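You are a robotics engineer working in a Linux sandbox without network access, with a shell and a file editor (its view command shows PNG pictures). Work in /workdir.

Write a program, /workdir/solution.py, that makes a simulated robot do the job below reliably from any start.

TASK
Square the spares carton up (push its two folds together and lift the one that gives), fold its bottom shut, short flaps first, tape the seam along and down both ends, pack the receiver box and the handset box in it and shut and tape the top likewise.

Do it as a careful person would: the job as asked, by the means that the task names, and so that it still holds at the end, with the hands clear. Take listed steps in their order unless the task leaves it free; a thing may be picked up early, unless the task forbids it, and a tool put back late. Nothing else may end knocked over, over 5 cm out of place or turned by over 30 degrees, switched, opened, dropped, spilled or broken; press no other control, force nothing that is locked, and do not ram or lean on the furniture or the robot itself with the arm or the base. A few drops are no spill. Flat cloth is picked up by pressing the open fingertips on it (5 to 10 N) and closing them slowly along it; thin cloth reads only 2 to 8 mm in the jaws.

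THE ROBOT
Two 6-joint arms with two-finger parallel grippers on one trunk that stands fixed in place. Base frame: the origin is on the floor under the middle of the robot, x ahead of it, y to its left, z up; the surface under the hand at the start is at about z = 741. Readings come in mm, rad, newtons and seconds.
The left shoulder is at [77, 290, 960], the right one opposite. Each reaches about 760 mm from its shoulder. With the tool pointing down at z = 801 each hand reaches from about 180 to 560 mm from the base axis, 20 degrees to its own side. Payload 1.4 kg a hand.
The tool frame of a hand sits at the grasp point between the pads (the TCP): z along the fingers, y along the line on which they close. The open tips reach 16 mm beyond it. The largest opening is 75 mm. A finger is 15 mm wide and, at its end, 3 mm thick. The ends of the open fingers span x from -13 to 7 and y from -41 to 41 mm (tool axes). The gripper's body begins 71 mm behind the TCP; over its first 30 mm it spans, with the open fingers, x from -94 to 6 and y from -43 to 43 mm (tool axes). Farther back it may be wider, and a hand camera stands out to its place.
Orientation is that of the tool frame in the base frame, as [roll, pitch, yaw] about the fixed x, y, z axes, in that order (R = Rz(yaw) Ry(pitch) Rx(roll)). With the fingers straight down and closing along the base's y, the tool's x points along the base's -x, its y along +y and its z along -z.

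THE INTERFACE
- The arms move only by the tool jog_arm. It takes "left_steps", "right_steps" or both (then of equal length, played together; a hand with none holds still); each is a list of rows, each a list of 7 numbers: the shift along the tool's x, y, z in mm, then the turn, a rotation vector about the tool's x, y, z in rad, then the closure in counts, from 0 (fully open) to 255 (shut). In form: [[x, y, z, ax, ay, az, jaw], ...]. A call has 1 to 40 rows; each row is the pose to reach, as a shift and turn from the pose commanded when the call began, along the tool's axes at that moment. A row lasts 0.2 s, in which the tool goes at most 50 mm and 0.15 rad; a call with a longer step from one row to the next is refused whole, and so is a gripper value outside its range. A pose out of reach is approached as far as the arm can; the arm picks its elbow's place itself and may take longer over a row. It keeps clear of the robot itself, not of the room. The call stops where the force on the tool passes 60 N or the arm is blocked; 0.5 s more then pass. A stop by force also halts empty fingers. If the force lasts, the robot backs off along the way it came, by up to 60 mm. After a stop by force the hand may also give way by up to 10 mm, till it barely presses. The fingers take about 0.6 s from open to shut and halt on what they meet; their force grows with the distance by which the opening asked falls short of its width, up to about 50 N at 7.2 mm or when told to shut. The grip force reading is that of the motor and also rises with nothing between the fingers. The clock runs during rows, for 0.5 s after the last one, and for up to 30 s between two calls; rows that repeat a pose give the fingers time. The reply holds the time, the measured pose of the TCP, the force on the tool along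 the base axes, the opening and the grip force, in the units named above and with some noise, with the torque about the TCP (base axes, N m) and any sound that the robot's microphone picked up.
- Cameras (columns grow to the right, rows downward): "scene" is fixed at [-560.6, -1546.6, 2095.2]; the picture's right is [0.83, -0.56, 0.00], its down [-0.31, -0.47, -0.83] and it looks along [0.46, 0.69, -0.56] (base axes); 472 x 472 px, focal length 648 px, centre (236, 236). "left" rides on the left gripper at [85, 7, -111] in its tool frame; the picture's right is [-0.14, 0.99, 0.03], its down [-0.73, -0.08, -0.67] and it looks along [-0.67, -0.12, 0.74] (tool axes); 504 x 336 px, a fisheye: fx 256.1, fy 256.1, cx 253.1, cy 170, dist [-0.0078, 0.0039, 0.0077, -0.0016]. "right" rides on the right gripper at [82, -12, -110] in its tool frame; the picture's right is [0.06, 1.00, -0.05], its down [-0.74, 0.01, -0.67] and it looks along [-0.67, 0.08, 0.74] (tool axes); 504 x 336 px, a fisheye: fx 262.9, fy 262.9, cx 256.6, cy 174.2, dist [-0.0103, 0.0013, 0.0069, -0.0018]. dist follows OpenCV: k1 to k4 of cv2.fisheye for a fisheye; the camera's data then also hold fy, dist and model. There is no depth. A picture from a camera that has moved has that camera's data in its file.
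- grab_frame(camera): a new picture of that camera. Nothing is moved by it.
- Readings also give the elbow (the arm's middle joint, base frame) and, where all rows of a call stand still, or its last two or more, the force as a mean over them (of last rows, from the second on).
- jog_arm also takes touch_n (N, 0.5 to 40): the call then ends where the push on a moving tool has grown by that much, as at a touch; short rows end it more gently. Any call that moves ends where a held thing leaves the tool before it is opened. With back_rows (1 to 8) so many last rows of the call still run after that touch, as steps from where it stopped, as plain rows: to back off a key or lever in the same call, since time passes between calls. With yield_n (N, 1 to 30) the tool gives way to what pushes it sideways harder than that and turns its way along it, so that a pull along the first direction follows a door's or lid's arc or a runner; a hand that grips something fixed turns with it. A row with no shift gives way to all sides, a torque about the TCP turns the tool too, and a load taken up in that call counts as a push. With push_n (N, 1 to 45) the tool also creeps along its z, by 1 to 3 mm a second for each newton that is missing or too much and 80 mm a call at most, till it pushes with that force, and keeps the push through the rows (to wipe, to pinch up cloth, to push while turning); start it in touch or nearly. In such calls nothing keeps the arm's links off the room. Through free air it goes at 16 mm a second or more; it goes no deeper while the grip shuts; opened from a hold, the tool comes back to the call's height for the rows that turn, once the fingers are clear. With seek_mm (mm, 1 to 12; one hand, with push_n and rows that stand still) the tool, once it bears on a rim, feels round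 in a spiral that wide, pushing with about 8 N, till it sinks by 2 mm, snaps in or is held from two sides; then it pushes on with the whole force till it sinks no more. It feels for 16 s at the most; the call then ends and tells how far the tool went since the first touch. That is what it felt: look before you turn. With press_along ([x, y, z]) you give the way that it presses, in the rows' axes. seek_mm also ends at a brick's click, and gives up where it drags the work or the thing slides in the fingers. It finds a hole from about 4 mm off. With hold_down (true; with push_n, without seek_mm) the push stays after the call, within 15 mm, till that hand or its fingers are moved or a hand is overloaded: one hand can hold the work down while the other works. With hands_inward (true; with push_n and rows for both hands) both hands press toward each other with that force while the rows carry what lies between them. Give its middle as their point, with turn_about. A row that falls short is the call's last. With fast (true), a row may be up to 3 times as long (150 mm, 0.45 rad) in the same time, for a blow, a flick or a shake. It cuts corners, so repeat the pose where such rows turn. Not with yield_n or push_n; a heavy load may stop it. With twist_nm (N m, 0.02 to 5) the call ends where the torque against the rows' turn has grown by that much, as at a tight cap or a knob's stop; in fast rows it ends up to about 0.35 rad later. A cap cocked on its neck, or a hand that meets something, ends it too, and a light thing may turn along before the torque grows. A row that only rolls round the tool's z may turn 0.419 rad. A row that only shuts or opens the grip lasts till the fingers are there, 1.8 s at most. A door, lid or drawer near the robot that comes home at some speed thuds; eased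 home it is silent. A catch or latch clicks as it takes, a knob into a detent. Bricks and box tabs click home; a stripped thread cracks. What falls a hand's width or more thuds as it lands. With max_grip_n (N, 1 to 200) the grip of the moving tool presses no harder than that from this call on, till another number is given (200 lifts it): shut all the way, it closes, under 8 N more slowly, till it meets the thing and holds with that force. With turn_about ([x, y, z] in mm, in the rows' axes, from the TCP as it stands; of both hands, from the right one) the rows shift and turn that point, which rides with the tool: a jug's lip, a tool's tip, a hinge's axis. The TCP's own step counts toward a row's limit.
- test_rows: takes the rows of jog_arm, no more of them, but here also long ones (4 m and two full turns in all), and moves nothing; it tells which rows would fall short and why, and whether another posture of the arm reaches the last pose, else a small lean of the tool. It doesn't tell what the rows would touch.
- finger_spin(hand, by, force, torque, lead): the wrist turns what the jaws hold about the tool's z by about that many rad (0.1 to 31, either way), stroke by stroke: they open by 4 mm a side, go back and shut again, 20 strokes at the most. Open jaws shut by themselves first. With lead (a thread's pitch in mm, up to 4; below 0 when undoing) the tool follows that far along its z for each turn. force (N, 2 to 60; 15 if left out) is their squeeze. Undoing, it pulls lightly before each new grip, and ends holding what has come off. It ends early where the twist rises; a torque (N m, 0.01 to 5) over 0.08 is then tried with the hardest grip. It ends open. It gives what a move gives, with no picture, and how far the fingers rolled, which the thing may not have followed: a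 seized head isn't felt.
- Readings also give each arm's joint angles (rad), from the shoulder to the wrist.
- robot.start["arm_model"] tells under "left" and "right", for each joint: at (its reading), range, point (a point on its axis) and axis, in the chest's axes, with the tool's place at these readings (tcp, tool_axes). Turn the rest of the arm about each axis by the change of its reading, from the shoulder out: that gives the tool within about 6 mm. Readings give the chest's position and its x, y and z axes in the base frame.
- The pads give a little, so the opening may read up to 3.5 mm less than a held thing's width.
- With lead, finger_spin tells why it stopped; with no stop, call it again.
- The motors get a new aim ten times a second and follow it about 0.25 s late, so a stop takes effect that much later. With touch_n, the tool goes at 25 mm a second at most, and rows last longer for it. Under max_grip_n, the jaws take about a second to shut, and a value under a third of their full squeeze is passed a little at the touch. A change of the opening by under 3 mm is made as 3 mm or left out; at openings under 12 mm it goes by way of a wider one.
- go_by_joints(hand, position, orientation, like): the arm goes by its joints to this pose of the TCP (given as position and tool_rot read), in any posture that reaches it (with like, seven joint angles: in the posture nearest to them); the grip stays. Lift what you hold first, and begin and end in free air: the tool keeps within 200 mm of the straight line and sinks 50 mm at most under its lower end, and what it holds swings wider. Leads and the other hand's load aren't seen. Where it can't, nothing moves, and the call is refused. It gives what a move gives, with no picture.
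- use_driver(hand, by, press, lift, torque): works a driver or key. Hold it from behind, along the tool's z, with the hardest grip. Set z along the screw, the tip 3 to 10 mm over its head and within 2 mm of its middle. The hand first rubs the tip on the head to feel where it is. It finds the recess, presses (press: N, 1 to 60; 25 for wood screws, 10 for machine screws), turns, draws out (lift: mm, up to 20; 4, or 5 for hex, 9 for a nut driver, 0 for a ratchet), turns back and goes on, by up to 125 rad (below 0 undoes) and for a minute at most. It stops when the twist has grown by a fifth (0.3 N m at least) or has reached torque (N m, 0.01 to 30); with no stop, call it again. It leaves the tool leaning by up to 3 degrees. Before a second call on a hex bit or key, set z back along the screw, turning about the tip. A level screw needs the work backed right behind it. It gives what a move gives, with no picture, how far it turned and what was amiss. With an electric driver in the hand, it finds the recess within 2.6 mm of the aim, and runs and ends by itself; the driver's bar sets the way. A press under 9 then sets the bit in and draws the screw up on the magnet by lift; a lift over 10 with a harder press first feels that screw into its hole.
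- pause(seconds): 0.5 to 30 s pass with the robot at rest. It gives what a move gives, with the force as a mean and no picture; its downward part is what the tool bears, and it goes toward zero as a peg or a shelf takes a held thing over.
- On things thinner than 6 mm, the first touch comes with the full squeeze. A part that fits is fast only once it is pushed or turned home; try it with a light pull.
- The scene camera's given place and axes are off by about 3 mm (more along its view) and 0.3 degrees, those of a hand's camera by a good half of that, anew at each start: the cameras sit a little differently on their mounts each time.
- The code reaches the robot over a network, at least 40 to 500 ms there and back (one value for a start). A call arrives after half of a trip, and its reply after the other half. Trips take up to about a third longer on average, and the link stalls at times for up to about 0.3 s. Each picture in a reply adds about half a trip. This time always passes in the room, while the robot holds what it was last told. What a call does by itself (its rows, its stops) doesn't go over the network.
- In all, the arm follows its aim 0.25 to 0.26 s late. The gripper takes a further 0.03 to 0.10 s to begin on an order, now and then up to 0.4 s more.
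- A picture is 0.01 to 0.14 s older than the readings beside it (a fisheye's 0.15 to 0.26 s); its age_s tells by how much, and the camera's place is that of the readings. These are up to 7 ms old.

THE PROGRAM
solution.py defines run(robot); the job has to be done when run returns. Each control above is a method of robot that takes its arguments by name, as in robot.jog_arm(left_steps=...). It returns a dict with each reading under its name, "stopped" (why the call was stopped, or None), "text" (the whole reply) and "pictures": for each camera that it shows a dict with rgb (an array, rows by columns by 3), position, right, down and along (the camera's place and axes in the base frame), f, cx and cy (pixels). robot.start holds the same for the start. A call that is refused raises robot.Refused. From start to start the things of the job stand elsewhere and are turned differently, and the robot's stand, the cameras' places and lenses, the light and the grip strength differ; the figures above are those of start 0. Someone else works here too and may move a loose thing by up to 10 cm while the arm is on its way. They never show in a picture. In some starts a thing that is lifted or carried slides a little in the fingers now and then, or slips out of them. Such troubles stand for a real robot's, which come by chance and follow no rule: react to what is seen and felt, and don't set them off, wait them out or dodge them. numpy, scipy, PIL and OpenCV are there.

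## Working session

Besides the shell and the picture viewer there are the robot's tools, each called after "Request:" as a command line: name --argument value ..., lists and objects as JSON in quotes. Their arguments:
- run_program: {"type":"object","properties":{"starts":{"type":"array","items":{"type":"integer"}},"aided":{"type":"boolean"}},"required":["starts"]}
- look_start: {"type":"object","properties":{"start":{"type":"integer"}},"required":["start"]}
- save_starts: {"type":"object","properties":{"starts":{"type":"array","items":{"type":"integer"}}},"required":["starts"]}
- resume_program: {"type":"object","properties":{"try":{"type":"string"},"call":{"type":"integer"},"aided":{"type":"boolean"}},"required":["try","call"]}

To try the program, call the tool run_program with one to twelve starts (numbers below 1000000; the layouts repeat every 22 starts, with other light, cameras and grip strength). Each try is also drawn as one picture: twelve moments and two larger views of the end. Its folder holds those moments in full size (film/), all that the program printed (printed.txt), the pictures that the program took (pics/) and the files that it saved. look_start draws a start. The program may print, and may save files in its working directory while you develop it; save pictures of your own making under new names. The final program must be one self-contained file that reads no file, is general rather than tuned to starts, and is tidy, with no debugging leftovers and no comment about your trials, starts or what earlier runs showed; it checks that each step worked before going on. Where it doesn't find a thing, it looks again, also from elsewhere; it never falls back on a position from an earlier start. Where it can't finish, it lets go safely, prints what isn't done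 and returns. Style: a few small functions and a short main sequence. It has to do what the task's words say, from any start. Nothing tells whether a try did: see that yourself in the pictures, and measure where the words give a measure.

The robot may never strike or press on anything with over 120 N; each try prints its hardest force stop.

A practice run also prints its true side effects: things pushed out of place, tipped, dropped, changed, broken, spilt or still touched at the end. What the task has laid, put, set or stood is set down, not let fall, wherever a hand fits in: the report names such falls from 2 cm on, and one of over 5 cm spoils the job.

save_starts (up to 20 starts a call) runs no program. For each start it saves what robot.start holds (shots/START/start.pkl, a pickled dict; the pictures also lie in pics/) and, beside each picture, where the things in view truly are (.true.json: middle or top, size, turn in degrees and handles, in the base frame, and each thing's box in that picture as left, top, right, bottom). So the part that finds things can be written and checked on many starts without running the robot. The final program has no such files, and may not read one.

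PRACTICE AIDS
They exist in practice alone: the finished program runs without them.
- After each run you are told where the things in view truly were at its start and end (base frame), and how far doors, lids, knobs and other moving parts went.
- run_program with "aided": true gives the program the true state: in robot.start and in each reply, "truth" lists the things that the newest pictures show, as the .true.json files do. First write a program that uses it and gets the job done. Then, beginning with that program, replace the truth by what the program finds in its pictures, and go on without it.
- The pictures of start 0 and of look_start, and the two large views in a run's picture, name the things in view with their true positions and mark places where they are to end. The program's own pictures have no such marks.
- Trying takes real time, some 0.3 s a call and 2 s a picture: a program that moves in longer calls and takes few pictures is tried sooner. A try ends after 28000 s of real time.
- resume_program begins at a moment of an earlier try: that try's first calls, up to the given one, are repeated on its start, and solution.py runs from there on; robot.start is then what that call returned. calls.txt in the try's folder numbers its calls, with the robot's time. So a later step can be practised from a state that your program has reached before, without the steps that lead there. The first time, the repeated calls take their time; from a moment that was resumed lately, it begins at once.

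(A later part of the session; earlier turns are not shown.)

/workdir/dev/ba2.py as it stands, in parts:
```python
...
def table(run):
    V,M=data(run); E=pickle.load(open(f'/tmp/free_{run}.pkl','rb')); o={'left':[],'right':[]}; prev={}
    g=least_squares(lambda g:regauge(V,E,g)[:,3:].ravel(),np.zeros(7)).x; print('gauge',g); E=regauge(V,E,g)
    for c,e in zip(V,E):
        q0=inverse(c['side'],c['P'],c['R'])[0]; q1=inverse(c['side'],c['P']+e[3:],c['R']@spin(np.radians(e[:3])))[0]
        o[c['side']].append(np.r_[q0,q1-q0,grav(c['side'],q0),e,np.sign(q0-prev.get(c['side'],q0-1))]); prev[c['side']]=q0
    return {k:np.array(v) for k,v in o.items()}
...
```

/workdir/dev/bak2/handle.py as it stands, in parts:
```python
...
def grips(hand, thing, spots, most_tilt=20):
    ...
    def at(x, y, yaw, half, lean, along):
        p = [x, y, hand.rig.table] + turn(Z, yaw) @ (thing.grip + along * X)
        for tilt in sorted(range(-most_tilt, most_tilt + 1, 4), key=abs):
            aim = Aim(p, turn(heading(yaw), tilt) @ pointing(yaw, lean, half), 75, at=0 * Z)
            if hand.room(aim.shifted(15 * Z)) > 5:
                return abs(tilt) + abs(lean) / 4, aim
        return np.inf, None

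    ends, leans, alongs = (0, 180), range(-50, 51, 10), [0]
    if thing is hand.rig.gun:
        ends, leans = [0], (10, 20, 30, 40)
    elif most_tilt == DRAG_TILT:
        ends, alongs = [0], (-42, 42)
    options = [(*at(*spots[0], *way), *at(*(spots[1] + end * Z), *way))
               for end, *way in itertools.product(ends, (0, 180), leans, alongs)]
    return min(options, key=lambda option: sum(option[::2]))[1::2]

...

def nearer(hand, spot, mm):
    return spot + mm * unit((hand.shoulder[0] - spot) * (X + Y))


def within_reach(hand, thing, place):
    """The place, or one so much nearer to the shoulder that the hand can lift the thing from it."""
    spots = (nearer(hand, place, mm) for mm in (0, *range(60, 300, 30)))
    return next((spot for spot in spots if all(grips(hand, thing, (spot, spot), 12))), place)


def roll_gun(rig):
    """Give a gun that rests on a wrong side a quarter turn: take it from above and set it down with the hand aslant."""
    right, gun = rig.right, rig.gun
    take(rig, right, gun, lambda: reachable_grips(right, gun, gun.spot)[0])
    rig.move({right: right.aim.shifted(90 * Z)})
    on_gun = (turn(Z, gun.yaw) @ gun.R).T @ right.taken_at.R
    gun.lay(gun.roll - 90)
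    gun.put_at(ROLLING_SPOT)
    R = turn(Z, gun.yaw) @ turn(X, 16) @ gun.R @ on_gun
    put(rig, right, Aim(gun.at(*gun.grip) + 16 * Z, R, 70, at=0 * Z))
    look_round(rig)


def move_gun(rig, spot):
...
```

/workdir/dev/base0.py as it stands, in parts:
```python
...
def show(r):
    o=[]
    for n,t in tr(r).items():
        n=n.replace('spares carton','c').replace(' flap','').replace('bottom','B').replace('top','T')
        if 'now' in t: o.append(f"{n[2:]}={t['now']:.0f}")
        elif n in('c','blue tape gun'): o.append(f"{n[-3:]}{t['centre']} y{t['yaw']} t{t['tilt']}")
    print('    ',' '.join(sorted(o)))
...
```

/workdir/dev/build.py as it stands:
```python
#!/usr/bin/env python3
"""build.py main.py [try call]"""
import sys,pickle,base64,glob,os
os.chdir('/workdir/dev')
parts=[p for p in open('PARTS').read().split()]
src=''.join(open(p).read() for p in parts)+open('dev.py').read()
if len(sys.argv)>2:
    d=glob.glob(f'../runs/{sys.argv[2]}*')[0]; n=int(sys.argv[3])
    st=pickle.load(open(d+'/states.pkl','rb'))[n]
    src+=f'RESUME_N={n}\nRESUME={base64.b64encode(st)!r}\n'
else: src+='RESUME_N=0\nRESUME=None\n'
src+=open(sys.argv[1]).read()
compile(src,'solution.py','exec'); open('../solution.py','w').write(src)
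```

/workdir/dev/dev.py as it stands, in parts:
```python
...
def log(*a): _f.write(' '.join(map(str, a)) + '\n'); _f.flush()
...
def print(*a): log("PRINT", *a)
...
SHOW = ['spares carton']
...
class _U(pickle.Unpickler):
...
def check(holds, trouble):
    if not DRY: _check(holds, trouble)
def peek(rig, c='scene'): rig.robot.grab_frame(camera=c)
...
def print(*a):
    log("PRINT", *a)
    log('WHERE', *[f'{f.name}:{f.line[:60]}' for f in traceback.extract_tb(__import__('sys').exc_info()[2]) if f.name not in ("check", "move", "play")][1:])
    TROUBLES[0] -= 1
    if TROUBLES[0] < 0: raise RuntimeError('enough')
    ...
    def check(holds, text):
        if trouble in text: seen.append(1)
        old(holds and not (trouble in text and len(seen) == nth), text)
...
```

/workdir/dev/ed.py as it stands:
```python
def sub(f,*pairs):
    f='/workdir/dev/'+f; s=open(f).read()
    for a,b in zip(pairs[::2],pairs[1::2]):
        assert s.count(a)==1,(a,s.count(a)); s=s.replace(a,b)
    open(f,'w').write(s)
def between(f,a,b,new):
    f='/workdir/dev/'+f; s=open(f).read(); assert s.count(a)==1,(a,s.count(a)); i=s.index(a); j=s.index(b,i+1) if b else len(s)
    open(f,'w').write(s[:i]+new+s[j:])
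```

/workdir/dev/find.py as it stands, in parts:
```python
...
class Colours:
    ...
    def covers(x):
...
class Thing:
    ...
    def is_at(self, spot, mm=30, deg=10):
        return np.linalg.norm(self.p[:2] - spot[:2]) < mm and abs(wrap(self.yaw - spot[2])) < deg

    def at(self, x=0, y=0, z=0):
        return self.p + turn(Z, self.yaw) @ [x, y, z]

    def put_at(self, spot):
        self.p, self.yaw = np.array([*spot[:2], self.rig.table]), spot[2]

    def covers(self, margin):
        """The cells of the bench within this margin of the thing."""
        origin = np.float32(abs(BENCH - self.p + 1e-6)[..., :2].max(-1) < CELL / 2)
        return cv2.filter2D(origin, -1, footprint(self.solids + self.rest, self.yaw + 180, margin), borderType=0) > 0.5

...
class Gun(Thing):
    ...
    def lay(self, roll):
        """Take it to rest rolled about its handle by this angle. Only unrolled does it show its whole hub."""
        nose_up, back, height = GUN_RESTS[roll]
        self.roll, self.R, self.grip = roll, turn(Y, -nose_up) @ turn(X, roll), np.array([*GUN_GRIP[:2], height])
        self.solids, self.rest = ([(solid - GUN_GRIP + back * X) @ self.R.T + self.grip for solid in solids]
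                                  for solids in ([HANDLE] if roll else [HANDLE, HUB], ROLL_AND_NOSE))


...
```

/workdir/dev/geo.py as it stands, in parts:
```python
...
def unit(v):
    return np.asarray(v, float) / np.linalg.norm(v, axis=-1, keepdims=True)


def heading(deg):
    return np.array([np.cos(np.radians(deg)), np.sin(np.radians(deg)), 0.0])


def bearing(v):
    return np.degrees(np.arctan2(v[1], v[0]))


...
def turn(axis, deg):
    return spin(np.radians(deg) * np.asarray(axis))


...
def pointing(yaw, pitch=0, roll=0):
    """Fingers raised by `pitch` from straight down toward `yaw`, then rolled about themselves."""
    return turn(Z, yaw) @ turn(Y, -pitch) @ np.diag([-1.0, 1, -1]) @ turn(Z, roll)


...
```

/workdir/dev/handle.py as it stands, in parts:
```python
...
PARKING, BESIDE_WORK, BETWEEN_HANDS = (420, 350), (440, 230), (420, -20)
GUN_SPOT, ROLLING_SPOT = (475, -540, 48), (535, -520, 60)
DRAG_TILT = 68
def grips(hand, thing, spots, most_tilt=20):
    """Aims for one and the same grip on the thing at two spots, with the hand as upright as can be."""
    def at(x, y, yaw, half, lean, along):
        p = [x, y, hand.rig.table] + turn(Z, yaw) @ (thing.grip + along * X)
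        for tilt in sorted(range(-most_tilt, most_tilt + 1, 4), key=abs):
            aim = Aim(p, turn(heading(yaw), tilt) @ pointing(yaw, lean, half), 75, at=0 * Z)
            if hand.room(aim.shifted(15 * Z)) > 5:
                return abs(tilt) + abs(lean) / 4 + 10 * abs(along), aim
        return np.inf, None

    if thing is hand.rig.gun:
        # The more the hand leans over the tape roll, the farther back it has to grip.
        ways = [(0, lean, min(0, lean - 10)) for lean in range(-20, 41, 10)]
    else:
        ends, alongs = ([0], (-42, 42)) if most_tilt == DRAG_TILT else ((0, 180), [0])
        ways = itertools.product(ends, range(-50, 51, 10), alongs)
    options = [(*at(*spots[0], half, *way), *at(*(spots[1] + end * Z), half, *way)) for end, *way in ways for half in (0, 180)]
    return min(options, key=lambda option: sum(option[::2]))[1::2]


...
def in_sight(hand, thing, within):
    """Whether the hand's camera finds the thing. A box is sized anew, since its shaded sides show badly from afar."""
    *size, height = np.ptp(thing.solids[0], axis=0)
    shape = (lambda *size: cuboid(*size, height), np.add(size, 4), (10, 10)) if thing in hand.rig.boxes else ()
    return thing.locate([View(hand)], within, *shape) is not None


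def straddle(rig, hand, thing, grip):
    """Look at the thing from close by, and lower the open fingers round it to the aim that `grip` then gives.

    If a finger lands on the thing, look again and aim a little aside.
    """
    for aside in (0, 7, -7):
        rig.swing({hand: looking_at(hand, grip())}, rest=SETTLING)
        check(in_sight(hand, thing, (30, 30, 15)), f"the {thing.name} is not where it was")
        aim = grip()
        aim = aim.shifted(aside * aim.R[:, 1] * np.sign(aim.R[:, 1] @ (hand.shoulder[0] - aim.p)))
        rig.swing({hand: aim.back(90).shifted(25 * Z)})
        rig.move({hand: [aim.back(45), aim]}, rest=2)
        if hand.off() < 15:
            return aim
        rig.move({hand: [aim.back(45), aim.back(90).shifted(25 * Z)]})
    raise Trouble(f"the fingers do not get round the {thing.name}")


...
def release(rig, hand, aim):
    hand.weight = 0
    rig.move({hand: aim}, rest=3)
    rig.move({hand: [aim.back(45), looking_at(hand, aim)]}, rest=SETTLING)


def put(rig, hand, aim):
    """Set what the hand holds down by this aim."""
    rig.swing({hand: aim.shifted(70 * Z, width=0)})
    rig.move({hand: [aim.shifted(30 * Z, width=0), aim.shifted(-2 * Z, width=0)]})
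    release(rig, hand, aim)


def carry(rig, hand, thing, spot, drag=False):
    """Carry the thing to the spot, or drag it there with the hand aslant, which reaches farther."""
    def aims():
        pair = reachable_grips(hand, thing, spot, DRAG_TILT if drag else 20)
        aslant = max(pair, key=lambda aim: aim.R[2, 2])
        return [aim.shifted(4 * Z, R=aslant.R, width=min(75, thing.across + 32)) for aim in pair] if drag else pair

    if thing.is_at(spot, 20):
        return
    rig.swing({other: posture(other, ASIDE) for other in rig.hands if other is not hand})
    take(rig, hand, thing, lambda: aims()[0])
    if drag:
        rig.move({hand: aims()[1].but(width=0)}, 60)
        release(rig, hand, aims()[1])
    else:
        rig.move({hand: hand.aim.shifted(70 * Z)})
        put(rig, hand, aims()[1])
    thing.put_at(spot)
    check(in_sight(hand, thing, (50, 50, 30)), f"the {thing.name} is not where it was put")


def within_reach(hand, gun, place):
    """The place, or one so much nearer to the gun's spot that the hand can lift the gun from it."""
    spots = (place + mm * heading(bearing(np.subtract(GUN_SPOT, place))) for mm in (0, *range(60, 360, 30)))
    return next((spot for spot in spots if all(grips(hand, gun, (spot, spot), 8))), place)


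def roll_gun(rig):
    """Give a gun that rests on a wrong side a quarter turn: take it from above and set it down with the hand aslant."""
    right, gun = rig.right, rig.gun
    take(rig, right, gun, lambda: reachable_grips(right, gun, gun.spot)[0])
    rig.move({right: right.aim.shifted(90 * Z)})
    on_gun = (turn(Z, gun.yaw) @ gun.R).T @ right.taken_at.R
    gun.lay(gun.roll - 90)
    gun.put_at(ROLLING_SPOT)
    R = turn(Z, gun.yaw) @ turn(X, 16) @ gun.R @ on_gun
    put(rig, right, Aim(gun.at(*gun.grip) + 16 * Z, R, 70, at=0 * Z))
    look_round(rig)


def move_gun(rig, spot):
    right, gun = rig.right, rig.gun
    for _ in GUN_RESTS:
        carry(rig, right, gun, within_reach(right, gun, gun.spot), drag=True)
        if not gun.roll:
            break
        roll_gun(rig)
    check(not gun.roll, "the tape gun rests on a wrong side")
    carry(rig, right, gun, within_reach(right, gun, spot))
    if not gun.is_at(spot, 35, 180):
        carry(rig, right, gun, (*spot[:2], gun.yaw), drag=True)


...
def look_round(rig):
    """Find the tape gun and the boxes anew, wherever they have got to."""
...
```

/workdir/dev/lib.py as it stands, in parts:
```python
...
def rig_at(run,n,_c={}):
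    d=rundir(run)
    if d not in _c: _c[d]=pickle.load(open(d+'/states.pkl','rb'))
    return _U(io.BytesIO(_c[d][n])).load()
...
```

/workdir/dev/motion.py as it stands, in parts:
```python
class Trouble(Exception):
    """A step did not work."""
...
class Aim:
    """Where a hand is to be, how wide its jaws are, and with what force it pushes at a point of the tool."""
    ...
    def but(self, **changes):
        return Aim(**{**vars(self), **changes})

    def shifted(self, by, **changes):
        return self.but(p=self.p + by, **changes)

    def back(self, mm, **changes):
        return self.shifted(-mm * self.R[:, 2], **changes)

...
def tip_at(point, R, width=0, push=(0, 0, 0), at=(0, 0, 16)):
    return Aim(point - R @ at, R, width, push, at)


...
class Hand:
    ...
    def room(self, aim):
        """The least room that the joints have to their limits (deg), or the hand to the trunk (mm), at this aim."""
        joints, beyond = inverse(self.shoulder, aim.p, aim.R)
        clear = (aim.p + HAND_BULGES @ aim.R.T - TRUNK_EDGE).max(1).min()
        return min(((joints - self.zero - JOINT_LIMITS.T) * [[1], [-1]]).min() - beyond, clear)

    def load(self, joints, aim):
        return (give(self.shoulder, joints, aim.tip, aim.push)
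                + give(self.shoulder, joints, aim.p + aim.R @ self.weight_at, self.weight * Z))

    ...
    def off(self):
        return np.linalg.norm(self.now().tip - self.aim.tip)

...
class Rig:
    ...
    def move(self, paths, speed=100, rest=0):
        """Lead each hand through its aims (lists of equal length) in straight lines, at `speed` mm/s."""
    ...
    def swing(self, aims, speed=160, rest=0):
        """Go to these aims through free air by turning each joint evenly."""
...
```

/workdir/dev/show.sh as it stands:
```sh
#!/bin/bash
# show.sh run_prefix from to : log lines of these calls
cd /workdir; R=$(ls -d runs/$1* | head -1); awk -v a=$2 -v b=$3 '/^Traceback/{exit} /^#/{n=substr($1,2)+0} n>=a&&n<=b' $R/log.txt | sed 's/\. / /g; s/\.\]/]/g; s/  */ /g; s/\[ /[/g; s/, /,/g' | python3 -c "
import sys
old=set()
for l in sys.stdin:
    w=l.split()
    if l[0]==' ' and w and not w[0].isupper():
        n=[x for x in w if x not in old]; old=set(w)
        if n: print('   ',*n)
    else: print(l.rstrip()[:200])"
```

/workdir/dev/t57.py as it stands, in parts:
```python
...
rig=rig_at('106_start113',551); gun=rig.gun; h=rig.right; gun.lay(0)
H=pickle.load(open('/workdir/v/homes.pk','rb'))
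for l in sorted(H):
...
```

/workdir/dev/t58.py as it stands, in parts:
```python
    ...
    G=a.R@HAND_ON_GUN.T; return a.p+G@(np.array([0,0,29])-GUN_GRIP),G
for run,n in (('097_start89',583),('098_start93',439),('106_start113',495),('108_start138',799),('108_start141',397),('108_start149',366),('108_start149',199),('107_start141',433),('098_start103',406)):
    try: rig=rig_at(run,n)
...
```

```bash
cd /workdir && dev/show.sh 108_start148 280 298 | grep -v "^ *[a-z][A-Z]=[-0-9 a-zA-Z=]*$" | sed -E 's/[a-z][A-Z]=[-0-9]+ //g' | cut -c1-130; grep -n "rec\[" runs/108_start148/log.txt | grep -o "^[0-9]*\|rec\[[^]]*\]y[-0-9]*t[0-9]*" | paste - - | awk '{k=$2$3$4; if(k!=p)print; p=k}' | head -20 | tr '\n' ';'; echo; dev/show.sh 108_start138 158 166 | cut -c1-150; dev/show.sh 108_start138 227 230 | cut -c1-150
```

```text
#284 take 801 L [366 326 912] e [0 0 1] w74
    spa[537,8,798]y-87t90 rec[414,354,779]y-174t50 han[419,406,761]y2t0
 SEEN receiver box [427.5 354 ] 6.4 err [13.5 0 ] 0.4 clarity 0.74
 SIZES [126.1 52.6]
#286 take 804 L [412 352 890] e [2 0 0] w74
#287 take 807 L [427 354 776] e [-3 2 16] w74 f [2 0 -10]
    rec[414,354,779]y-174t49
#288 take 809 L [412 352 890] e [0 1 0] w74
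    rec[414,354,779]y-174t50
#289 take 812 L [368 347 912] e [1 1 -1] w74
 SEEN receiver box [427.8 354.4] 6.0 err [13.8 0.4] 0.0 clarity 0.75
 SIZES [127.7 52.8]
#291 take 814 L [413 346 890] e [2 2 -1] w74
#292 take 816 L [429 347 776] e [-2 2 16] w74 f [2 -1 -10]
    rec[416,349,777]y-178t36
#293 take 819 L [413 346 890] e [-1 1 -1] w74
    rec[415,349,777]y-177t36
#294 take 821 L [368 348 912] e [-1 0 -1] w74
 SEEN receiver box [425.6 348.9] 2.6 err [10.6 -0.1] -0.4 clarity 0.76
 SIZES [122.3 57.3]
#296 take 824 L [410 355 890] e [1 0 1] w74
#297 take 826 L [425 356 776] e [-4 0 16] w74 f [2 0 -10]
    rec[415,349,777]y-177t37
#298 take 829 L [410 355 890] e [0 0 0] w74
    rec[415,349,777]y-177t36
PRINT Trouble: the fingers do not get round the receiver box.
WHERE pack:lay_in(rig,box,2 * before - 1) lay_in:take(rig,left,box,grip) take:aim = straddle(rig,hand,thing,grip) straddle:raise T
3	rec[277, 82, 764]y80t0;50	rec[276, 82, 764]y80t0;52	rec[277, 82, 836]y80t0;54	rec[416, 347, 842]y-180t2;56	rec[417, 349, 764]y-180t0;58	rec[418, 327, 778]y-179t75;60	rec[417, 321, 774]y-179t90;143	rec[415, 353, 779]y-174t51;146	rec[414, 353, 779]y-174t50;148	rec[414, 354, 779]y-174t50;403	rec[414, 354, 779]y-174t49;405	rec[414, 354, 779]y-174t50;411	rec[416, 349, 777]y-178t36;413	rec[415, 349, 777]y-177t36;419	rec[415, 349, 777]y-177t37;421	rec[415, 349, 777]y-177t36;470	rec[415, 349, 777]y-177t37;476	rec[415, 347, 777]y-178t34;484	rec[416, 343, 778]y-178t43;486	rec[415, 348, 777]y-178t35;
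#158 take 329 R [511 -757 857] e [-2 -2 1] w55
    rec[645,351,752]y2t0 han[483,345,749]y3t0 blu[639,-666,762]y77t0
 SEEN tape gun [605.1 -667.3] 73.4 err [-33.9 -1.3] -3.6 clarity 0.90
#160 take 331 R [540 -716 848] e [-4 3 -11] w55
#161 take 333 R [607 -720 763] e [4 4 5] w55
    blu[640,-666,762]y77t0
#162 take 335 R [607 -720 763] e [6 3 7] w39
    blu[642,-665,762]y73t0
#163 carry 338 R [525 -638 763] e [19 -18 41] w23 f [-1 1 -4]
    blu[582,-602,785]y91t38
#164 release 339 R [525 -638 763] e [3 -3 13] w54 f [3 -2 -4]
    blu[630,-596,762]y80t0
#165 release 343 R [429 -673 863] e [-2 1 -3] w54
 SEEN tape gun [522.1 -585.7] 74.5 err [-107.9 10.3] -5.5 clarity 0.47
PRINT Trouble: the tape gun is not where it was put.
WHERE move_gun:carry(rig,right,gun,within_reach(right,gun,gun.spot),d carry:check(in_sight(hand,thing,(50,50,30)),f"the {thing.name
#227 release 449 R [528 -614 763] e [4 -2 13] w54 f [2 -1 -4]
    spa[440,8,735]y-87t0 rec[645,351,752]y2t0 han[483,345,749]y3t0 blu[618,-568,762]y91t0
#228 release 452 R [440 -657 868] e [-4 3 -7] w54
 SEEN tape gun [591.2 -568.4] 87.4 err [-26.8 -0.4] -3.6 clarity 0.92
#230 carry 454 L [313 395 1051] e [0 1 2] w0
PRINT Trouble: the tape gun is out of reach.
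WHERE move_gun:carry(rig,right,gun,within_reach(right,gun,spot)) carry:take(rig,hand,thing,lambda: aims()[0]) take:aim = straddle(rig,hand,thing,grip)
```

```bash
cd /workdir && cat > dev/t59.py <<'EOF'
exec(open('/workdir/dev/lib.py').read())
rig=rig_at('108_start141',452); h=rig.right
for roll in (0,90):
  for z in (30,55):
    print(roll,z,[(p,max([r for r in range(300,850,5) if h.room(tip_at(np.array([60+r,-300,rig.table+z]),pointing(0,p,roll)))>5],default=0)) for p in range(0,81,10)])
EOF
python3 dev/t59.py; cp -r dev/bak2 /tmp/bak2; mkdir -p dev/bak3; cp dev/{geo,motion,see,find,handle,job}.py dev/bak3/
cat > dev/m.py <<'EOF'
def paw(rig, hand, point, by, force=10):
    def tips(pitch):
        return [tip_at(p, pointing(bearing(point - hand.shoulder[0]), pitch), 30, -force * Z) for p in (point, point + by)]
    way = next((tips(pitch) for pitch in range(0, 61, 5) if min(map(hand.room, tips(pitch))) > 6), None)
    check(way, 'out of reach'); log('pitch', np.degrees(np.arccos(-way[0].R[2, 2])))
    before, after = (aim.but(push=0 * Z) for aim in way)
    rig.swing({hand: before.back(40).shifted(40 * Z)})
    rig.move({hand: [before.shifted(15 * Z), before, way[0]]}, 50)
    peek(rig, hand.side)
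    rig.move({hand: way[1]}, 50)
    peek(rig, hand.side)
    rig.move({hand: [after, after.shifted(80 * Z)]}, 50)
def main(rig):
    g = rig.gun
    paw(rig, rig.right, g.at(30, 8, 55), 200 * heading(bearing(np.array([430, -380, 0]) - g.p)))
SHOW+=['receiver box','handset box','blue tape gun']
EOF
python3 dev/build.py m.py 108_start141 452
```

```text
0 30 [(0, 490), (10, 535), (20, 580), (30, 625), (40, 670), (50, 705), (60, 740), (70, 760), (80, 775)]
0 55 [(0, 485), (10, 530), (20, 580), (30, 625), (40, 665), (50, 705), (60, 740), (70, 765), (80, 780)]
90 30 [(0, 535), (10, 580), (20, 625), (30, 665), (40, 700), (50, 735), (60, 755), (70, 770), (80, 770)]
90 55 [(0, 530), (10, 575), (20, 620), (30, 665), (40, 700), (50, 735), (60, 760), (70, 770), (80, 775)]
```

Request:
resume_program --try "108_start141" --call 452 --aided true

```text
start 141: the program ran to its end; ended at 1248 s after 6 calls; force stops 0; side effects: none; picture: runs/109_start141/film.png
truly, at the start (base frame, mm): spares carton middle [450.0, -85.0, 744.0], turned -69.0 degrees; receiver box middle [386.0, 134.0, 759.0], turned -41.0 degrees; spares carton inside top [408.0, -101.0, 816.0], turned -69.0 degrees; handset box middle [598.0, 100.0, 756.0], turned 53.0 degrees; spares carton front bottom flap middle [369.0, -116.0, 744.0], turned to 0.0 degrees (shut 90.0, open 0.0); spares carton back bottom flap middle [420.0, -247.0, 753.0], turned to 0.0 degrees (shut 90.0, open 0.0); spares carton left bottom flap middle [362.0, -87.0, 750.0], turned to 0.0 degrees (shut 90.0, open 0.0); spares carton right bottom flap middle [435.0, -273.0, 746.0], turned to -0.0 degrees (shut 90.0, open 0.0); spares carton back wall middle [501.0, -215.0, 753.0], turned to 178.0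 degrees (shut 90.0, open 0.0); spares carton left wall middle [439.0, -57.0, 750.0], turned to 2.0 degrees (shut 90.0, open 0.0); spares carton right wall middle [512.0, -243.0, 746.0], turned to 2.0 degrees (shut 90.0, open 0.0); spares carton left top flap middle [515.0, -27.0, 750.0], turned to 0.0 degrees (shut 90.0, open 0.0); spares carton front top flap middle [530.0, -53.0, 744.0], turned to 0.0 degrees (shut 90.0, open 0.0); spares carton back top flap middle [581.0, -184.0, 753.0], turned to 0.0 degrees (shut 90.0, open 0.0); spares carton right top flap middle [588.0, -213.0, 746.0], turned to -0.0 degrees (shut 90.0, open 0.0); blue tape gun middle [591.0, -473.0, 771.0], turned -16.0 degrees
truly, at the end (base frame, mm): spares carton middle [491.0, -7.0, 795.0], turned -54.0 degrees; receiver box middle [419.0, -95.0, 766.0], turned -55.0 degrees; spares carton inside top [433.0, -49.0, 750.0], turned -54.0 degrees; handset box middle [485.0, -52.0, 763.0], turned 132.0 degrees; spares carton right wall middle [495.0, -134.0, 795.0], turned to 87.3 degrees (shut 90.0, open 0.0); spares carton right top flap middle [473.0, -106.0, 842.0], turned to 88.5 degrees (shut 90.0, open 0.0); spares carton back top flap middle [399.0, -82.0, 871.0], turned to 44.8 degrees (shut 90.0, open 0.0); spares carton back wall middle [379.0, -97.0, 795.0], turned to 92.7 degrees (shut 90.0, open 0.0); spares carton back bottom flap middle [408.0, -76.0, 744.0], turned to 90.0 degrees (shut 90.0, open 0.0); spares carton front top flap middle [471.0, -22.0, 870.0], turned to 45.6 degrees (shut 90.0, open 0.0); blue tape gun middle [746.0, -290.0, 771.0], turned 128.0 degrees; spares carton front bottom flap middle [462.0, -28.0, 744.0], turned to 90.0 degrees (shut 90.0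, open 0.0); spares carton left top flap middle [397.0, 2.0, 841.0], turned to 91.4 degrees (shut 90.0, open 0.0); spares carton left bottom flap middle [397.0, 2.0, 748.0], turned to 89.7 degrees (shut 90.0, open 0.0); spares carton left wall middle [375.0, 30.0, 795.0], turned to 87.3 degrees (shut 90.0, open 0.0)
truly, parts that move: spares carton front bottom flap turns from 90 (shut) to 0 (open) degrees: 0 at the start, -0.7 to 90.4 on the way, 90 at the end; spares carton back bottom flap turns from 90 (shut) to 0 (open) degrees: 0 at the start, 0 to 90.4 on the way, 90 at the end; spares carton left bottom flap turns from 90 (shut) to 0 (open) degrees: 0 at the start, 0 to 149.5 on the way, 89.7 at the end; spares carton right bottom flap turns from 90 (shut) to 0 (open) degrees: -0 at the start, -0.1 to 162.7 on the way, 89.7 at the end; spares carton back wall turns from 90 (shut) to 0 (open) degrees: 178 at the start, 45 to 178 on the way, 92.7 at the end; spares carton left wall turns from 90 (shut) to 0 (open) degrees: 2 at the start, 2 to 135 on the way, 87.3 at the end; spares carton right wall turns from 90 (shut) to 0 (open) degrees: 2 at the start, 2 to 135 on the way, 87.3 at the end; spares carton left top flap turns from 90 (shut) to 0 (open) degrees: 0 at the start, -68.4 to 151.3 on the way, 91.4 at the end
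```

```bash
cd /workdir && cat > dev/s.sh <<'EOF'
#!/bin/bash
/workdir/dev/show.sh $1 ${2:-0} ${3:-9999} | sed -E 's/[a-z][A-Z]=[-0-9]+ ?//g' | grep -v "^ *$" | cut -c1-${4:-140}
EOF
chmod +x dev/s.sh; dev/s.sh 109; python3 - <<'EOF'
import cv2,glob,numpy as np
F=sorted(glob.glob('/workdir/runs/109*/pics/*right.png'))[-2:]; cv2.imwrite('/workdir/v/a.png',np.hstack([cv2.imread(f) for f in F]))
EOF
```

```text
pitch 0.0
#453 paw 1235 R [492 -525 878] e [0 0 -1] w30
    spa[491,-7,795]y-54t90 rec[419,-95,766]y-55t3 han[485,-52,763]y132t0 blu[746,-290,771]y128t0
#454 paw 1239 R [492 -525 798] e [-6 4 -30] w30
#456 paw 1244 R [439 -332 798] e [-7 2 -22] w30
#458 paw 1248 R [439 -332 878] e [-2 3 -2] w30
```

View /workdir/v/a.png

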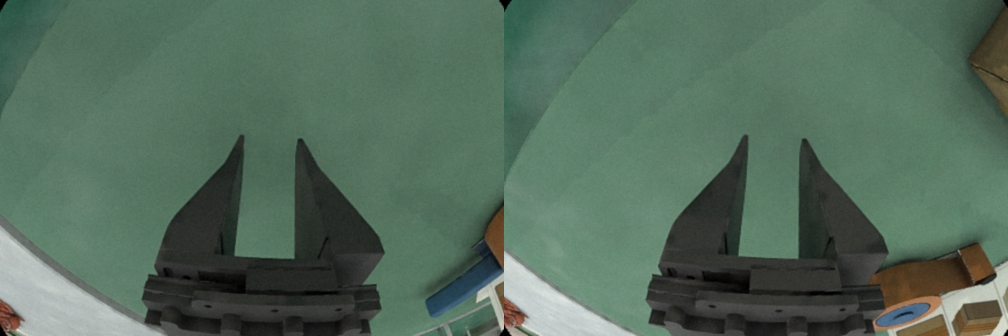

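```bash
cd /workdir && sed -i 's/    g = rig.gun$/    g = rig.gun; g.put_at((744.1, -290.3, 128.6))/' dev/m.py && python3 dev/build.py m.py 108_start141 452
```

```text
(no output)
```

Request:
resume_program --try "108_start141" --call 452 --aided true

```text
start 141: the program ran to its end; ended at 1251 s after 6 calls; force stops 0; side effects: none; picture: runs/110_start141/film.png
truly, at the start (base frame, mm): spares carton middle [450.0, -85.0, 744.0], turned -69.0 degrees; receiver box middle [386.0, 134.0, 759.0], turned -41.0 degrees; spares carton inside top [408.0, -101.0, 816.0], turned -69.0 degrees; handset box middle [598.0, 100.0, 756.0], turned 53.0 degrees; spares carton front bottom flap middle [369.0, -116.0, 744.0], turned to 0.0 degrees (shut 90.0, open 0.0); spares carton back bottom flap middle [420.0, -247.0, 753.0], turned to 0.0 degrees (shut 90.0, open 0.0); spares carton left bottom flap middle [362.0, -87.0, 750.0], turned to 0.0 degrees (shut 90.0, open 0.0); spares carton right bottom flap middle [435.0, -273.0, 746.0], turned to -0.0 degrees (shut 90.0, open 0.0); spares carton back wall middle [501.0, -215.0, 753.0], turned to 178.0 degrees (shut 90.0, open 0.0); spares carton left wall middle [439.0, -57.0, 750.0], turned to 2.0 degrees (shut 90.0, open 0.0); spares carton right wall middle [512.0, -243.0, 746.0], turned to 2.0 degrees (shut 90.0, open 0.0); spares carton left top flap middle [515.0, -27.0, 750.0], turned to 0.0 degrees (shut 90.0, open 0.0); spares carton front top flap middle [530.0, -53.0, 744.0], turned to 0.0 degrees (shut 90.0, open 0.0); spares carton back top flap middle [581.0, -184.0, 753.0], turned to 0.0 degrees (shut 90.0, open 0.0); spares carton right top flap middle [588.0, -213.0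, 746.0], turned to -0.0 degrees (shut 90.0, open 0.0); blue tape gun middle [591.0, -473.0, 771.0], turned -16.0 degrees
truly, at the end (base frame, mm): spares carton middle [491.0, -7.0, 795.0], turned -54.0 degrees; receiver box middle [419.0, -95.0, 766.0], turned -55.0 degrees; blue tape gun middle [595.0, -297.0, 771.0], turned 161.0 degrees; spares carton right wall middle [495.0, -134.0, 795.0], turned to 87.3 degrees (shut 90.0, open 0.0); spares carton right top flap middle [473.0, -106.0, 842.0], turned to 88.5 degrees (shut 90.0, open 0.0); spares carton right bottom flap middle [473.0, -106.0, 748.0], turned to 89.7 degrees (shut 90.0, open 0.0); spares carton back top flap middle [399.0, -82.0, 871.0], turned to 44.8 degrees (shut 90.0, open 0.0); spares carton back wall middle [379.0, -97.0, 795.0], turned to 92.7 degrees (shut 90.0, open 0.0); spares carton front top flap middle [471.0, -22.0, 870.0], turned to 45.6 degrees (shut 90.0, open 0.0); spares carton left top flap middle [397.0, 2.0, 841.0], turned to 91.4 degrees (shut 90.0, open 0.0); spares carton left wall middle [375.0, 30.0, 795.0], turned to 87.3 degrees (shut 90.0, open 0.0)
truly, parts that move: spares carton front bottom flap turns from 90 (shut) to 0 (open) degrees: 0 at the start, 0 to 0 on the way, 0 at the end; spares carton back bottom flap turns from 90 (shut) to 0 (open) degrees: 0 at the start, 0 to 90 on the way, 90 at the end; spares carton left bottom flap turns from 90 (shut) to 0 (open) degrees: 0 at the start, 0 to 0 on the way, 0 at the end; spares carton right bottom flap turns from 90 (shut) to 0 (open) degrees: -0 at the start, -0 to 89.7 on the way, 89.7 at the end; spares carton back wall turns from 90 (shut) to 0 (open) degrees: 178 at the start, 92.7 to 178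 on the way, 92.7 at the end; spares carton left wall turns from 90 (shut) to 0 (open) degrees: 2 at the start, 2 to 87.3 on the way, 87.3 at the end; spares carton right wall turns from 90 (shut) to 0 (open) degrees: 2 at the start, 2 to 87.3 on the way, 87.3 at the end; spares carton left top flap turns from 90 (shut) to 0 (open) degrees: 0 at the start, 0 to 91.4 on the way, 91.4 at the end
```

```bash
cd /workdir && dev/s.sh 110; python3 - <<'EOF'
import cv2,glob,numpy as np
F=sorted(glob.glob('/workdir/runs/110*/pics/*right.png'))[-2:]; cv2.imwrite('/workdir/v/a.png',np.hstack([cv2.imread(f) for f in F]))
EOF
```

```text
pitch 40.00000000000001
#453 paw 1236 R [693 -273 869] e [-1 0 4] w28
    spa[491,-7,795]y-54t90 rec[419,-95,766]y-55t3 blu[746,-290,771]y128t0
#454 paw 1241 R [719 -272 798] e [1 -1 3] w28 f [0 0 -10]
#456 paw 1246 R [527 -327 798] e [10 6 2] w28 f [-5 -1 -6]
    blu[593,-301,775]y161t9
#458 paw 1251 R [527 -327 878] e [0 2 -2] w28
    blu[595,-297,771]y161t0
```

View /workdir/v/a.png

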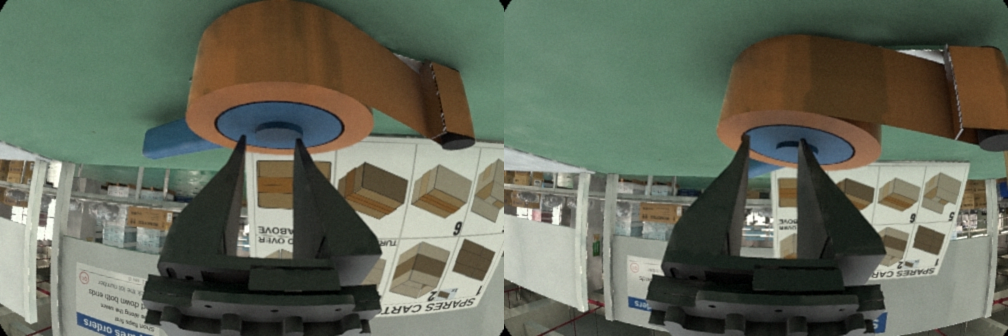

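```bash
cd /workdir/dev && python3 - <<'EOF'
import glob,re,numpy as np
E=[]
for f in sorted(glob.glob('/workdir/runs/09[4-8]_*/log.txt')+glob.glob('/workdir/runs/10[0-9]_*/log.txt')):
    last=None;put=None
    for l in open(f):
        m=re.match(r'#(\d+) (\w+) \d+ [LR] \[([^\]]*)\] e \[([^\]]*)\]',l)
        if m:
            last=m[2]
            if last=='put': put=np.array(m[3].split(),float),float(m[4].split()[2])
            elif last!='release': put=None
        m=re.match(r' +SEEN \w+ box \[([^\]]*)\]',l)
        if m and put and last=='release': E.append((round(np.linalg.norm(np.array(m[1].split(),float)-put[0][:2])),put[1],f.split('/')[-2])); put=None
print(len(E),sorted(E)[::-1][:8])
from ed import sub,between
between('handle.py','''                return abs(tilt) + abs(lean) / 4 + 10 * abs(along), aim''','''    return min(options''','''                return abs(tilt) + abs(lean) / 4, aim
        return np.inf, None

    ends, leans, alongs = (0, 180), range(-50, 51, 10), [0]
    if thing is hand.rig.gun:
        ends, leans = [0], (10, 20, 30, 40)
    elif most_tilt == DRAG_TILT:
        ends, alongs = [0], (-42, 42)
    options = [(*at(*spots[0], *way), *at(*(spots[1] + end * Z), *way))
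               for end, *way in itertools.product(ends, (0, 180), leans, alongs)]
''')
between('handle.py','def within_reach','def roll_gun','''def nearer(hand, spot, mm):
    return spot + mm * unit((hand.shoulder[0] - spot) * (X + Y))


def within_reach(hand, thing, place):
    """The place, or one so much nearer to the shoulder that the hand can lift the thing from it."""
    spots = (nearer(hand, place, mm) for mm in (0, *range(60, 300, 30)))
    return next((spot for spot in spots if all(grips(hand, thing, (spot, spot), 12))), place)


def fetch_gun(rig):
    """Draw the gun to where it can be lifted: by its handle or, while that is out of reach, by its top."""
    right, gun = rig.right, rig.gun
    for _ in range(4):
        near = within_reach(right, gun, gun.spot)
        if all(grips(right, gun, (gun.spot, near), DRAG_TILT) + grips(right, gun, (near, GUN_SPOT))):
            return carry(rig, right, gun, near, drag=True)
        paw(rig, right, gun, 0.7 * (NEAR_RIGHT_HAND - gun.p) * (X + Y))
        look_round(rig)
    raise Trouble("the tape gun stays out of reach")


''')
sub('handle.py','''        carry(rig, right, gun, within_reach(right, gun, gun.spot), drag=True)
        if not''','''        fetch_gun(rig)
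        if not''',
'GUN_SPOT, ROLLING_SPOT = (475, -540, 48), (535, -520, 60)','GUN_SPOT, ROLLING_SPOT, NEAR_RIGHT_HAND = (475, -540, 48), (535, -520, 60), (440, -420, 0)',
'''def straddle(''','''def paw(rig, hand, thing, by):
    """Press the fingertips on the top of the thing and draw it along the table."""
    solids = thing.solids + thing.rest
    top = thing.at(*np.mean([solid.mean(0) for solid in solids], 0)[:2], np.vstack(solids)[:, 2].max())
    for pitch in range(0, 61, 5):
        start, end = (tip_at(point, pointing(bearing(top - hand.shoulder[0]), pitch), 20) for point in (top, top + by))
        if min(hand.room(start), hand.room(end)) > 6:
            rig.swing({hand: start.back(40).shifted(40 * Z)})
            return rig.move({hand: [start, start.but(push=-10 * Z), end.but(push=-10 * Z), end, end.shifted(150 * Z)]}, 50)
    raise Trouble(f"the {thing.name} is out of reach")


def straddle(''',
'''    If a finger lands on the thing, look again and aim a little aside.
''','''    If a finger lands on something, look again and aim a little aside; at last draw the thing clear of its neighbour.
''',
'''    raise Trouble(f"the fingers do not get round''','''    for other in set(rig.things) - {thing}:
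        if (other.covers(20) & thing.covers(0)).any():
            paw(rig, hand, thing, 40 * unit(thing.p - other.p))
            break
    raise Trouble(f"the fingers do not get round''',
'''    check(in_sight(hand, thing, (50, 50, 30)), f"the {thing.name} is not where it was put")''',
'''    check(in_sight(hand, thing, (50, 50, 30)) and (drag or thing.is_at(spot, 20, 30)), f"the {thing.name} is not where it was put")''')
EOF
cd ..; cat > dev/t60.py <<'EOF'
exec(open('/workdir/dev/lib.py').read())
from multiprocessing import Pool
rig=rig_at('106_start113',551); gun=rig.gun; h=rig.right; gun.lay(0)
H=pickle.load(open('/workdir/v/homes.pk','rb'))
def plan(spot):
    spot=np.array(spot,float); s=''; gun.lay(0)
    for _ in range(4):
        w=within_reach(h,gun,spot); pair=grips(h,gun,(spot,w),DRAG_TILT)
        if all(pair+grips(h,gun,(w,GUN_SPOT))):
            d=np.linalg.norm(w-spot); R=max(pair,key=lambda a:a.R[2,2]).R
            if d>20: s+='d%d'%(d/10)+('' if min(h.room(a.shifted(4*Z,R=R)) for a in pair)>3 else 'e')
            if w[0]<430: s+='!'
            for roll in (90,180,270):
                gun.lay(roll); gun.put_at(w); a=grips(h,gun,(w,w))[0]
                if not a: s+='g'; continue
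                on=(turn(Z,gun.yaw)@gun.R).T@a.R; gun.lay(roll-90); gun.put_at(ROLLING_SPOT)
                R=turn(Z,gun.yaw)@turn(X,16)@gun.R@on
                if h.room(Aim(gun.at(*gun.grip)+16*Z,R,70))<0: s+='r'; break
            return s or '.'
        s+='p'; spot=spot+0.6*(NEAR_RIGHT_HAND-spot)*(X+Y)
    return 'X'
P=Pool(2)
print(*[f'{l}:{r}' for l,r in zip(sorted(H),P.map(plan,[H[l] for l in sorted(H)]))])
print('        ',''.join('%7d'%y for y in range(-180,180,20)))
for x,y in ((480,-420),(560,-330),(680,-300),(740,-330),(700,-150),(500,-560),(600,-500),(520,-680)):
    print(x,y,''.join('%7s'%r for r in P.map(plan,[(x,y,yaw) for yaw in range(-180,180,20)])))
EOF
python3 dev/t60.py
```

```text
198 [(30, 4.0, '107_start138'), (28, 1.0, '097_start94'), (28, 1.0, '094_start50'), (27, 7.0, '094_start72'), (25, 29.0, '108_start148'), (21, 12.0, '097_start89'), (20, 9.0, '105_start127'), (18, 11.0, '095_start83')]
0:. 1:. 2:. 3:. 4:. 5:. 6:d18 7:d5 8:r 9:. 10:d5 11:. 12:. 13:. 14:. 15:. 16:. 17:. 18:r 19:. 20:. 21:.
            -180   -160   -140   -120   -100    -80    -60    -40    -20      0     20     40     60     80    100    120    140    160
480 -420  pppd5!    d6!      .      .      .      .      .      .      .      .      .      .      .      .      .    d6!  ppd5!      X
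560 -330       X   pd5!     d5     d5      .      .      .      .      .      .      .      .      .      .      .    d5r  ppd5!      X
680 -300       X  ppd6!    pd5    d14     d5     d5      .      .      .      .      .      .     d5     d9    d9r    pd5 pppd6!      X
740 -330       X   ppd5    pd6      p    d12     d9     d6      .      .      .      r     d6    d9r    d15   d15r    pd8 pppd5!      X
700 -150       X  ppd6!    pd6      p    d14     d9     d5      .      .      .      .      .     d5    d5r    d11    d14    pd9      X
500 -560  pppd6!     d6      .      .      .      .      .      .      .      .      .      .      .     d6    d8!   pd6! pppd6!      X
600 -500       X    pd5     d9     d6      .      .      .      .      .      .      .      .     d6     d6    d14    pd5      X      X
520 -680  pppd6!   d11!     d6     d6      .      .      .      .      .      .      .     d6     d8      p   pd6!  ppd6!      X      X
```

```bash
cd /workdir/dev && python3 - <<'EOF'
from ed import sub,between
between('handle.py','''    ends, leans, alongs = (0, 180)''','''    return min(options''','''    ends, leans, alongs, drag = (0, 180), range(-50, 51, 10), [0], most_tilt == DRAG_TILT
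    if thing is hand.rig.gun:
        ends, leans = [0], (10, 20, 30, 40)
    elif drag:
        ends, alongs = [0], (-42, 42)
    ways = list(itertools.product(ends, (0, 180), leans, alongs))
    if thing is hand.rig.gun and not drag:
        # With its camera's side toward the tape roll, the hand can also lean over that.
        ways += [(0, 180, lean, 0) for lean in (-5, -20)]
    options = [(*at(*spots[0], *way), *at(*(spots[1] + end * Z), *way)) for end, *way in ways]
''')
sub('handle.py',' and (drag or thing.is_at(spot, 20, 30))','',
'''aim.shifted(-2 * Z, width=0)]})
    release(rig, hand, aim)
''','''aim.shifted(-2 * Z, width=0)]})
    short_by = hand.off()
    release(rig, hand, aim)
    check(short_by < 20, "a thing has slid in the fingers")
''')
import glob,re,numpy as np
E=[]
for f in sorted(glob.glob('/workdir/runs/09[4-8]_*/log.txt')+glob.glob('/workdir/runs/10[0-9]_*/log.txt')):
    put=None
    for l in open(f):
        m=re.match(r'#(\d+) (\w+) \d+ [LR] \[([^\]]*)\] e \[([^\]]*)\]',l)
        if m:
            if m[2]=='release' and put: E.append(put)
            put=(round(np.linalg.norm(np.array(m[4].split(),float))),f.split('/')[-2],m[1]) if m[2]=='put' else None
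print(len(E),sorted(E)[::-1][:10])
EOF
cd ..; python3 dev/t60.py
```

```text
557 [(46, '097_start97', '412'), (41, '105_start129', '482'), (35, '095_start76', '433'), (34, '097_start91', '92'), (31, '097_start89', '153'), (29, '108_start148', '59'), (27, '098_start89', '79'), (25, '095_start87', '580'), (25, '094_start71', '66'), (25, '094_start71', '264')]
0:. 1:. 2:. 3:. 4:. 5:. 6:d14 7:d5 8:r 9:. 10:d5 11:. 12:. 13:. 14:. 15:. 16:. 17:. 18:r 19:. 20:. 21:.
            -180   -160   -140   -120   -100    -80    -60    -40    -20      0     20     40     60     80    100    120    140    160
480 -420     ppp      .      .      .      .      .      .      .      .      .      .      .      .      .      .      .     pp      X
560 -330       X      p      .      .      .      .      .      .      .      .      .      .      .      .      .      .     pp      X
680 -300       X     pp      p     d5     d5     d5      .      .      .      .      .      .     d5     d9     d9      p    ppp      X
740 -330       X     pp      p    d12    d12     d9     d6      .      .      .      r     d6    d9r    d15    d15      p    ppp      X
700 -150       X     pp      p      p     d9     d9     d5      .      .      .      .      .     d5    d5r    d11   d11r      p      X
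500 -560     ppp      .      .      .      .      .      .      .      .      .      .      .      .      .      .      p    ppp      X
600 -500       X      p     d6      .      .      .      .      .      .      .      .      .     d6     d6     d6      p      X      X
520 -680     ppp     d6     d6     d6      .      .      .      .      .      .      .     d6    d6r     d8      p     pp      X      X
```

```bash
cd /workdir/dev && python3 - <<'EOF'
from ed import sub,between
between('handle.py','''    ends, leans, alongs, drag = (0, 180)''','''    options = ''','''    ends, leans, alongs = (0, 180), range(-50, 51, 10), [0]
    ways = []
    if thing is hand.rig.gun:
        # Only the camera's side of a fairly upright hand has room to lean over the tape roll.
        ends, leans, ways = [0], (10, 20, 30, 40), [(0, 180, lean, 0, min(most_tilt, 20)) for lean in (-5, -20)]
    elif most_tilt == DRAG_TILT:
        ends, alongs = [0], (-42, 42)
    ways += itertools.product(ends, (0, 180), leans, alongs, [most_tilt])
''')
sub('handle.py','''    ends, leans, alongs = (0, 180), range(-50, 51, 10), [0]
    ways = []
''','''    ends, leans, alongs, ways = (0, 180), range(-50, 51, 10), [0], []
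''','def at(x, y, yaw, half, lean, along):','def at(x, y, yaw, half, lean, along, most):','sorted(range(-most_tilt, most_tilt + 1, 4), key=abs)','sorted(range(-most, most + 1, 4), key=abs)')
import glob,re,numpy as np
E=[]
for f in sorted(glob.glob('/workdir/runs/09[4-8]_*/log.txt')+glob.glob('/workdir/runs/10[0-9]_*/log.txt')):
    put=None
    for l in open(f):
        m=re.match(r'#(\d+) (\w+) \d+ ([LR]) \[[^\]]*\] e \[([^\]]*)\]',l)
        if m:
            if m[2]=='release' and put: E.append(put)
            put=(round(np.linalg.norm(np.array(m[4].split(),float))),m[3],' '.join(m[4].split()),f.split('/')[-2]) if m[2]=='put' else None
print(len(E),*sorted(E)[::-1][:18])
EOF
cd ..; python3 dev/t60.py; sed -i 's/^for x,y in ((560.*/for x,y in ():/' dev/t51.py; python3 dev/t51.py
```

```text
557 (46, 'R', '23 1 40', '097_start97') (41, 'R', '24 1 33', '105_start129') (35, 'R', '14 3 32', '095_start76') (34, 'R', '15 2 31', '097_start91') (31, 'R', '21 -5 22', '097_start89') (29, 'L', '2 1 29', '108_start148') (27, 'L', '11 -3 25', '098_start89') (25, 'R', '6 -6 24', '095_start87') (25, 'L', '12 4 22', '094_start21') (25, 'L', '12 -2 22', '094_start71') (25, 'L', '12 -1 22', '094_start71') (24, 'L', '11 -4 21', '094_start71') (24, 'L', '11 -3 21', '094_start71') (24, 'L', '11 -2 21', '097_start93') (21, 'R', '12 -1 17', '105_start129') (19, 'R', '9 -1 17', '095_start79') (19, 'L', '4 3 18', '098_start93') (18, 'R', '9 2 16', '108_start149')
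0:. 1:. 2:. 3:. 4:. 5:. 6:d14 7:d5 8:r 9:. 10:d5 11:. 12:. 13:. 14:. 15:. 16:. 17:. 18:r 19:. 20:. 21:.
            -180   -160   -140   -120   -100    -80    -60    -40    -20      0     20     40     60     80    100    120    140    160
480 -420       .      .      .      .      .      .      .      .      .      .      .      .      .      .      .      .      .      .
560 -330       .      .      .      .      .      .      .      .      .      .      .      .      .      .      .      .      .      .
680 -300       p      p      p     d5     d5     d5      .      .      .      .      .      .     d5     d9     d9      p      p      p
740 -330       p      p      p    d12    d12     d9     d6      .      .      .      r     d6    d9r    d15    d15      p      p      p
700 -150       p      p      p      p     d9     d9     d5      .      .      .      .      .     d5    d5r    d11   d11r      p      p
500 -560       .      .      .      .      .      .      .      .      .      .      .      .      .      .      .      .     d6      .
600 -500       p      p     d6      .      .      .      .      .      .      .      .      .     d6     d6     d6      p      p      p
520 -680       p     d6     d6     d6      .      .      .      .      .      .      .     d6    d6r     d8      p      p      p      p
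0 [ 475. -514.   58.] 0 (0, -5) | 1 [ 638. -448.  -25.] 0 (0, 20) | 2 [ 503. -521.   33.] 0 (0, -5) | 3 [ 578. -674.  -17.] 0 (0, 40) | 4 [ 538. -497.   18.] 0 (0, 10) | 5 [ 640. -656.  -19.] 0 (-8, 40) | 6 [ 611. -675.   75.] 150 (-56, 10) (-8, -20) | 7 [ 582. -571.   43.] 60 (-16, 10) (-4, -5) | 8 [ 555. -581.   40.] 0 (-12, 10) | 9 [ 592. -473.  -15.] 0 (0, 10) | 10 [ 529. -633.   48.] 60 (-20, -5) (-8, -5) | 11 [ 594. -518.  -10.] 0 (0, 20) | 12 [ 529. -532.   56.] 0 (-8, -5) | 13 [ 442. -621.   31.] 0 (0, -5) | 14 [ 502. -545.   49.] 0 (0, 10) | 15 [ 528. -563.    7.] 0 (0, 10) | 16 [ 575. -512.   46.] 0 (-8, 10) | 17 [ 487. -539.   76.] 0 (-4, 10) | 18 [ 549. -538.   61.] 0 (-12, -5) | 19 [ 507. -360.    3.] 0 (0, 10) | 20 [ 657. -393.   22.] 0 (0, 30) | 21 [ 441. -600.   50.] 0 (0, -5) | 
```

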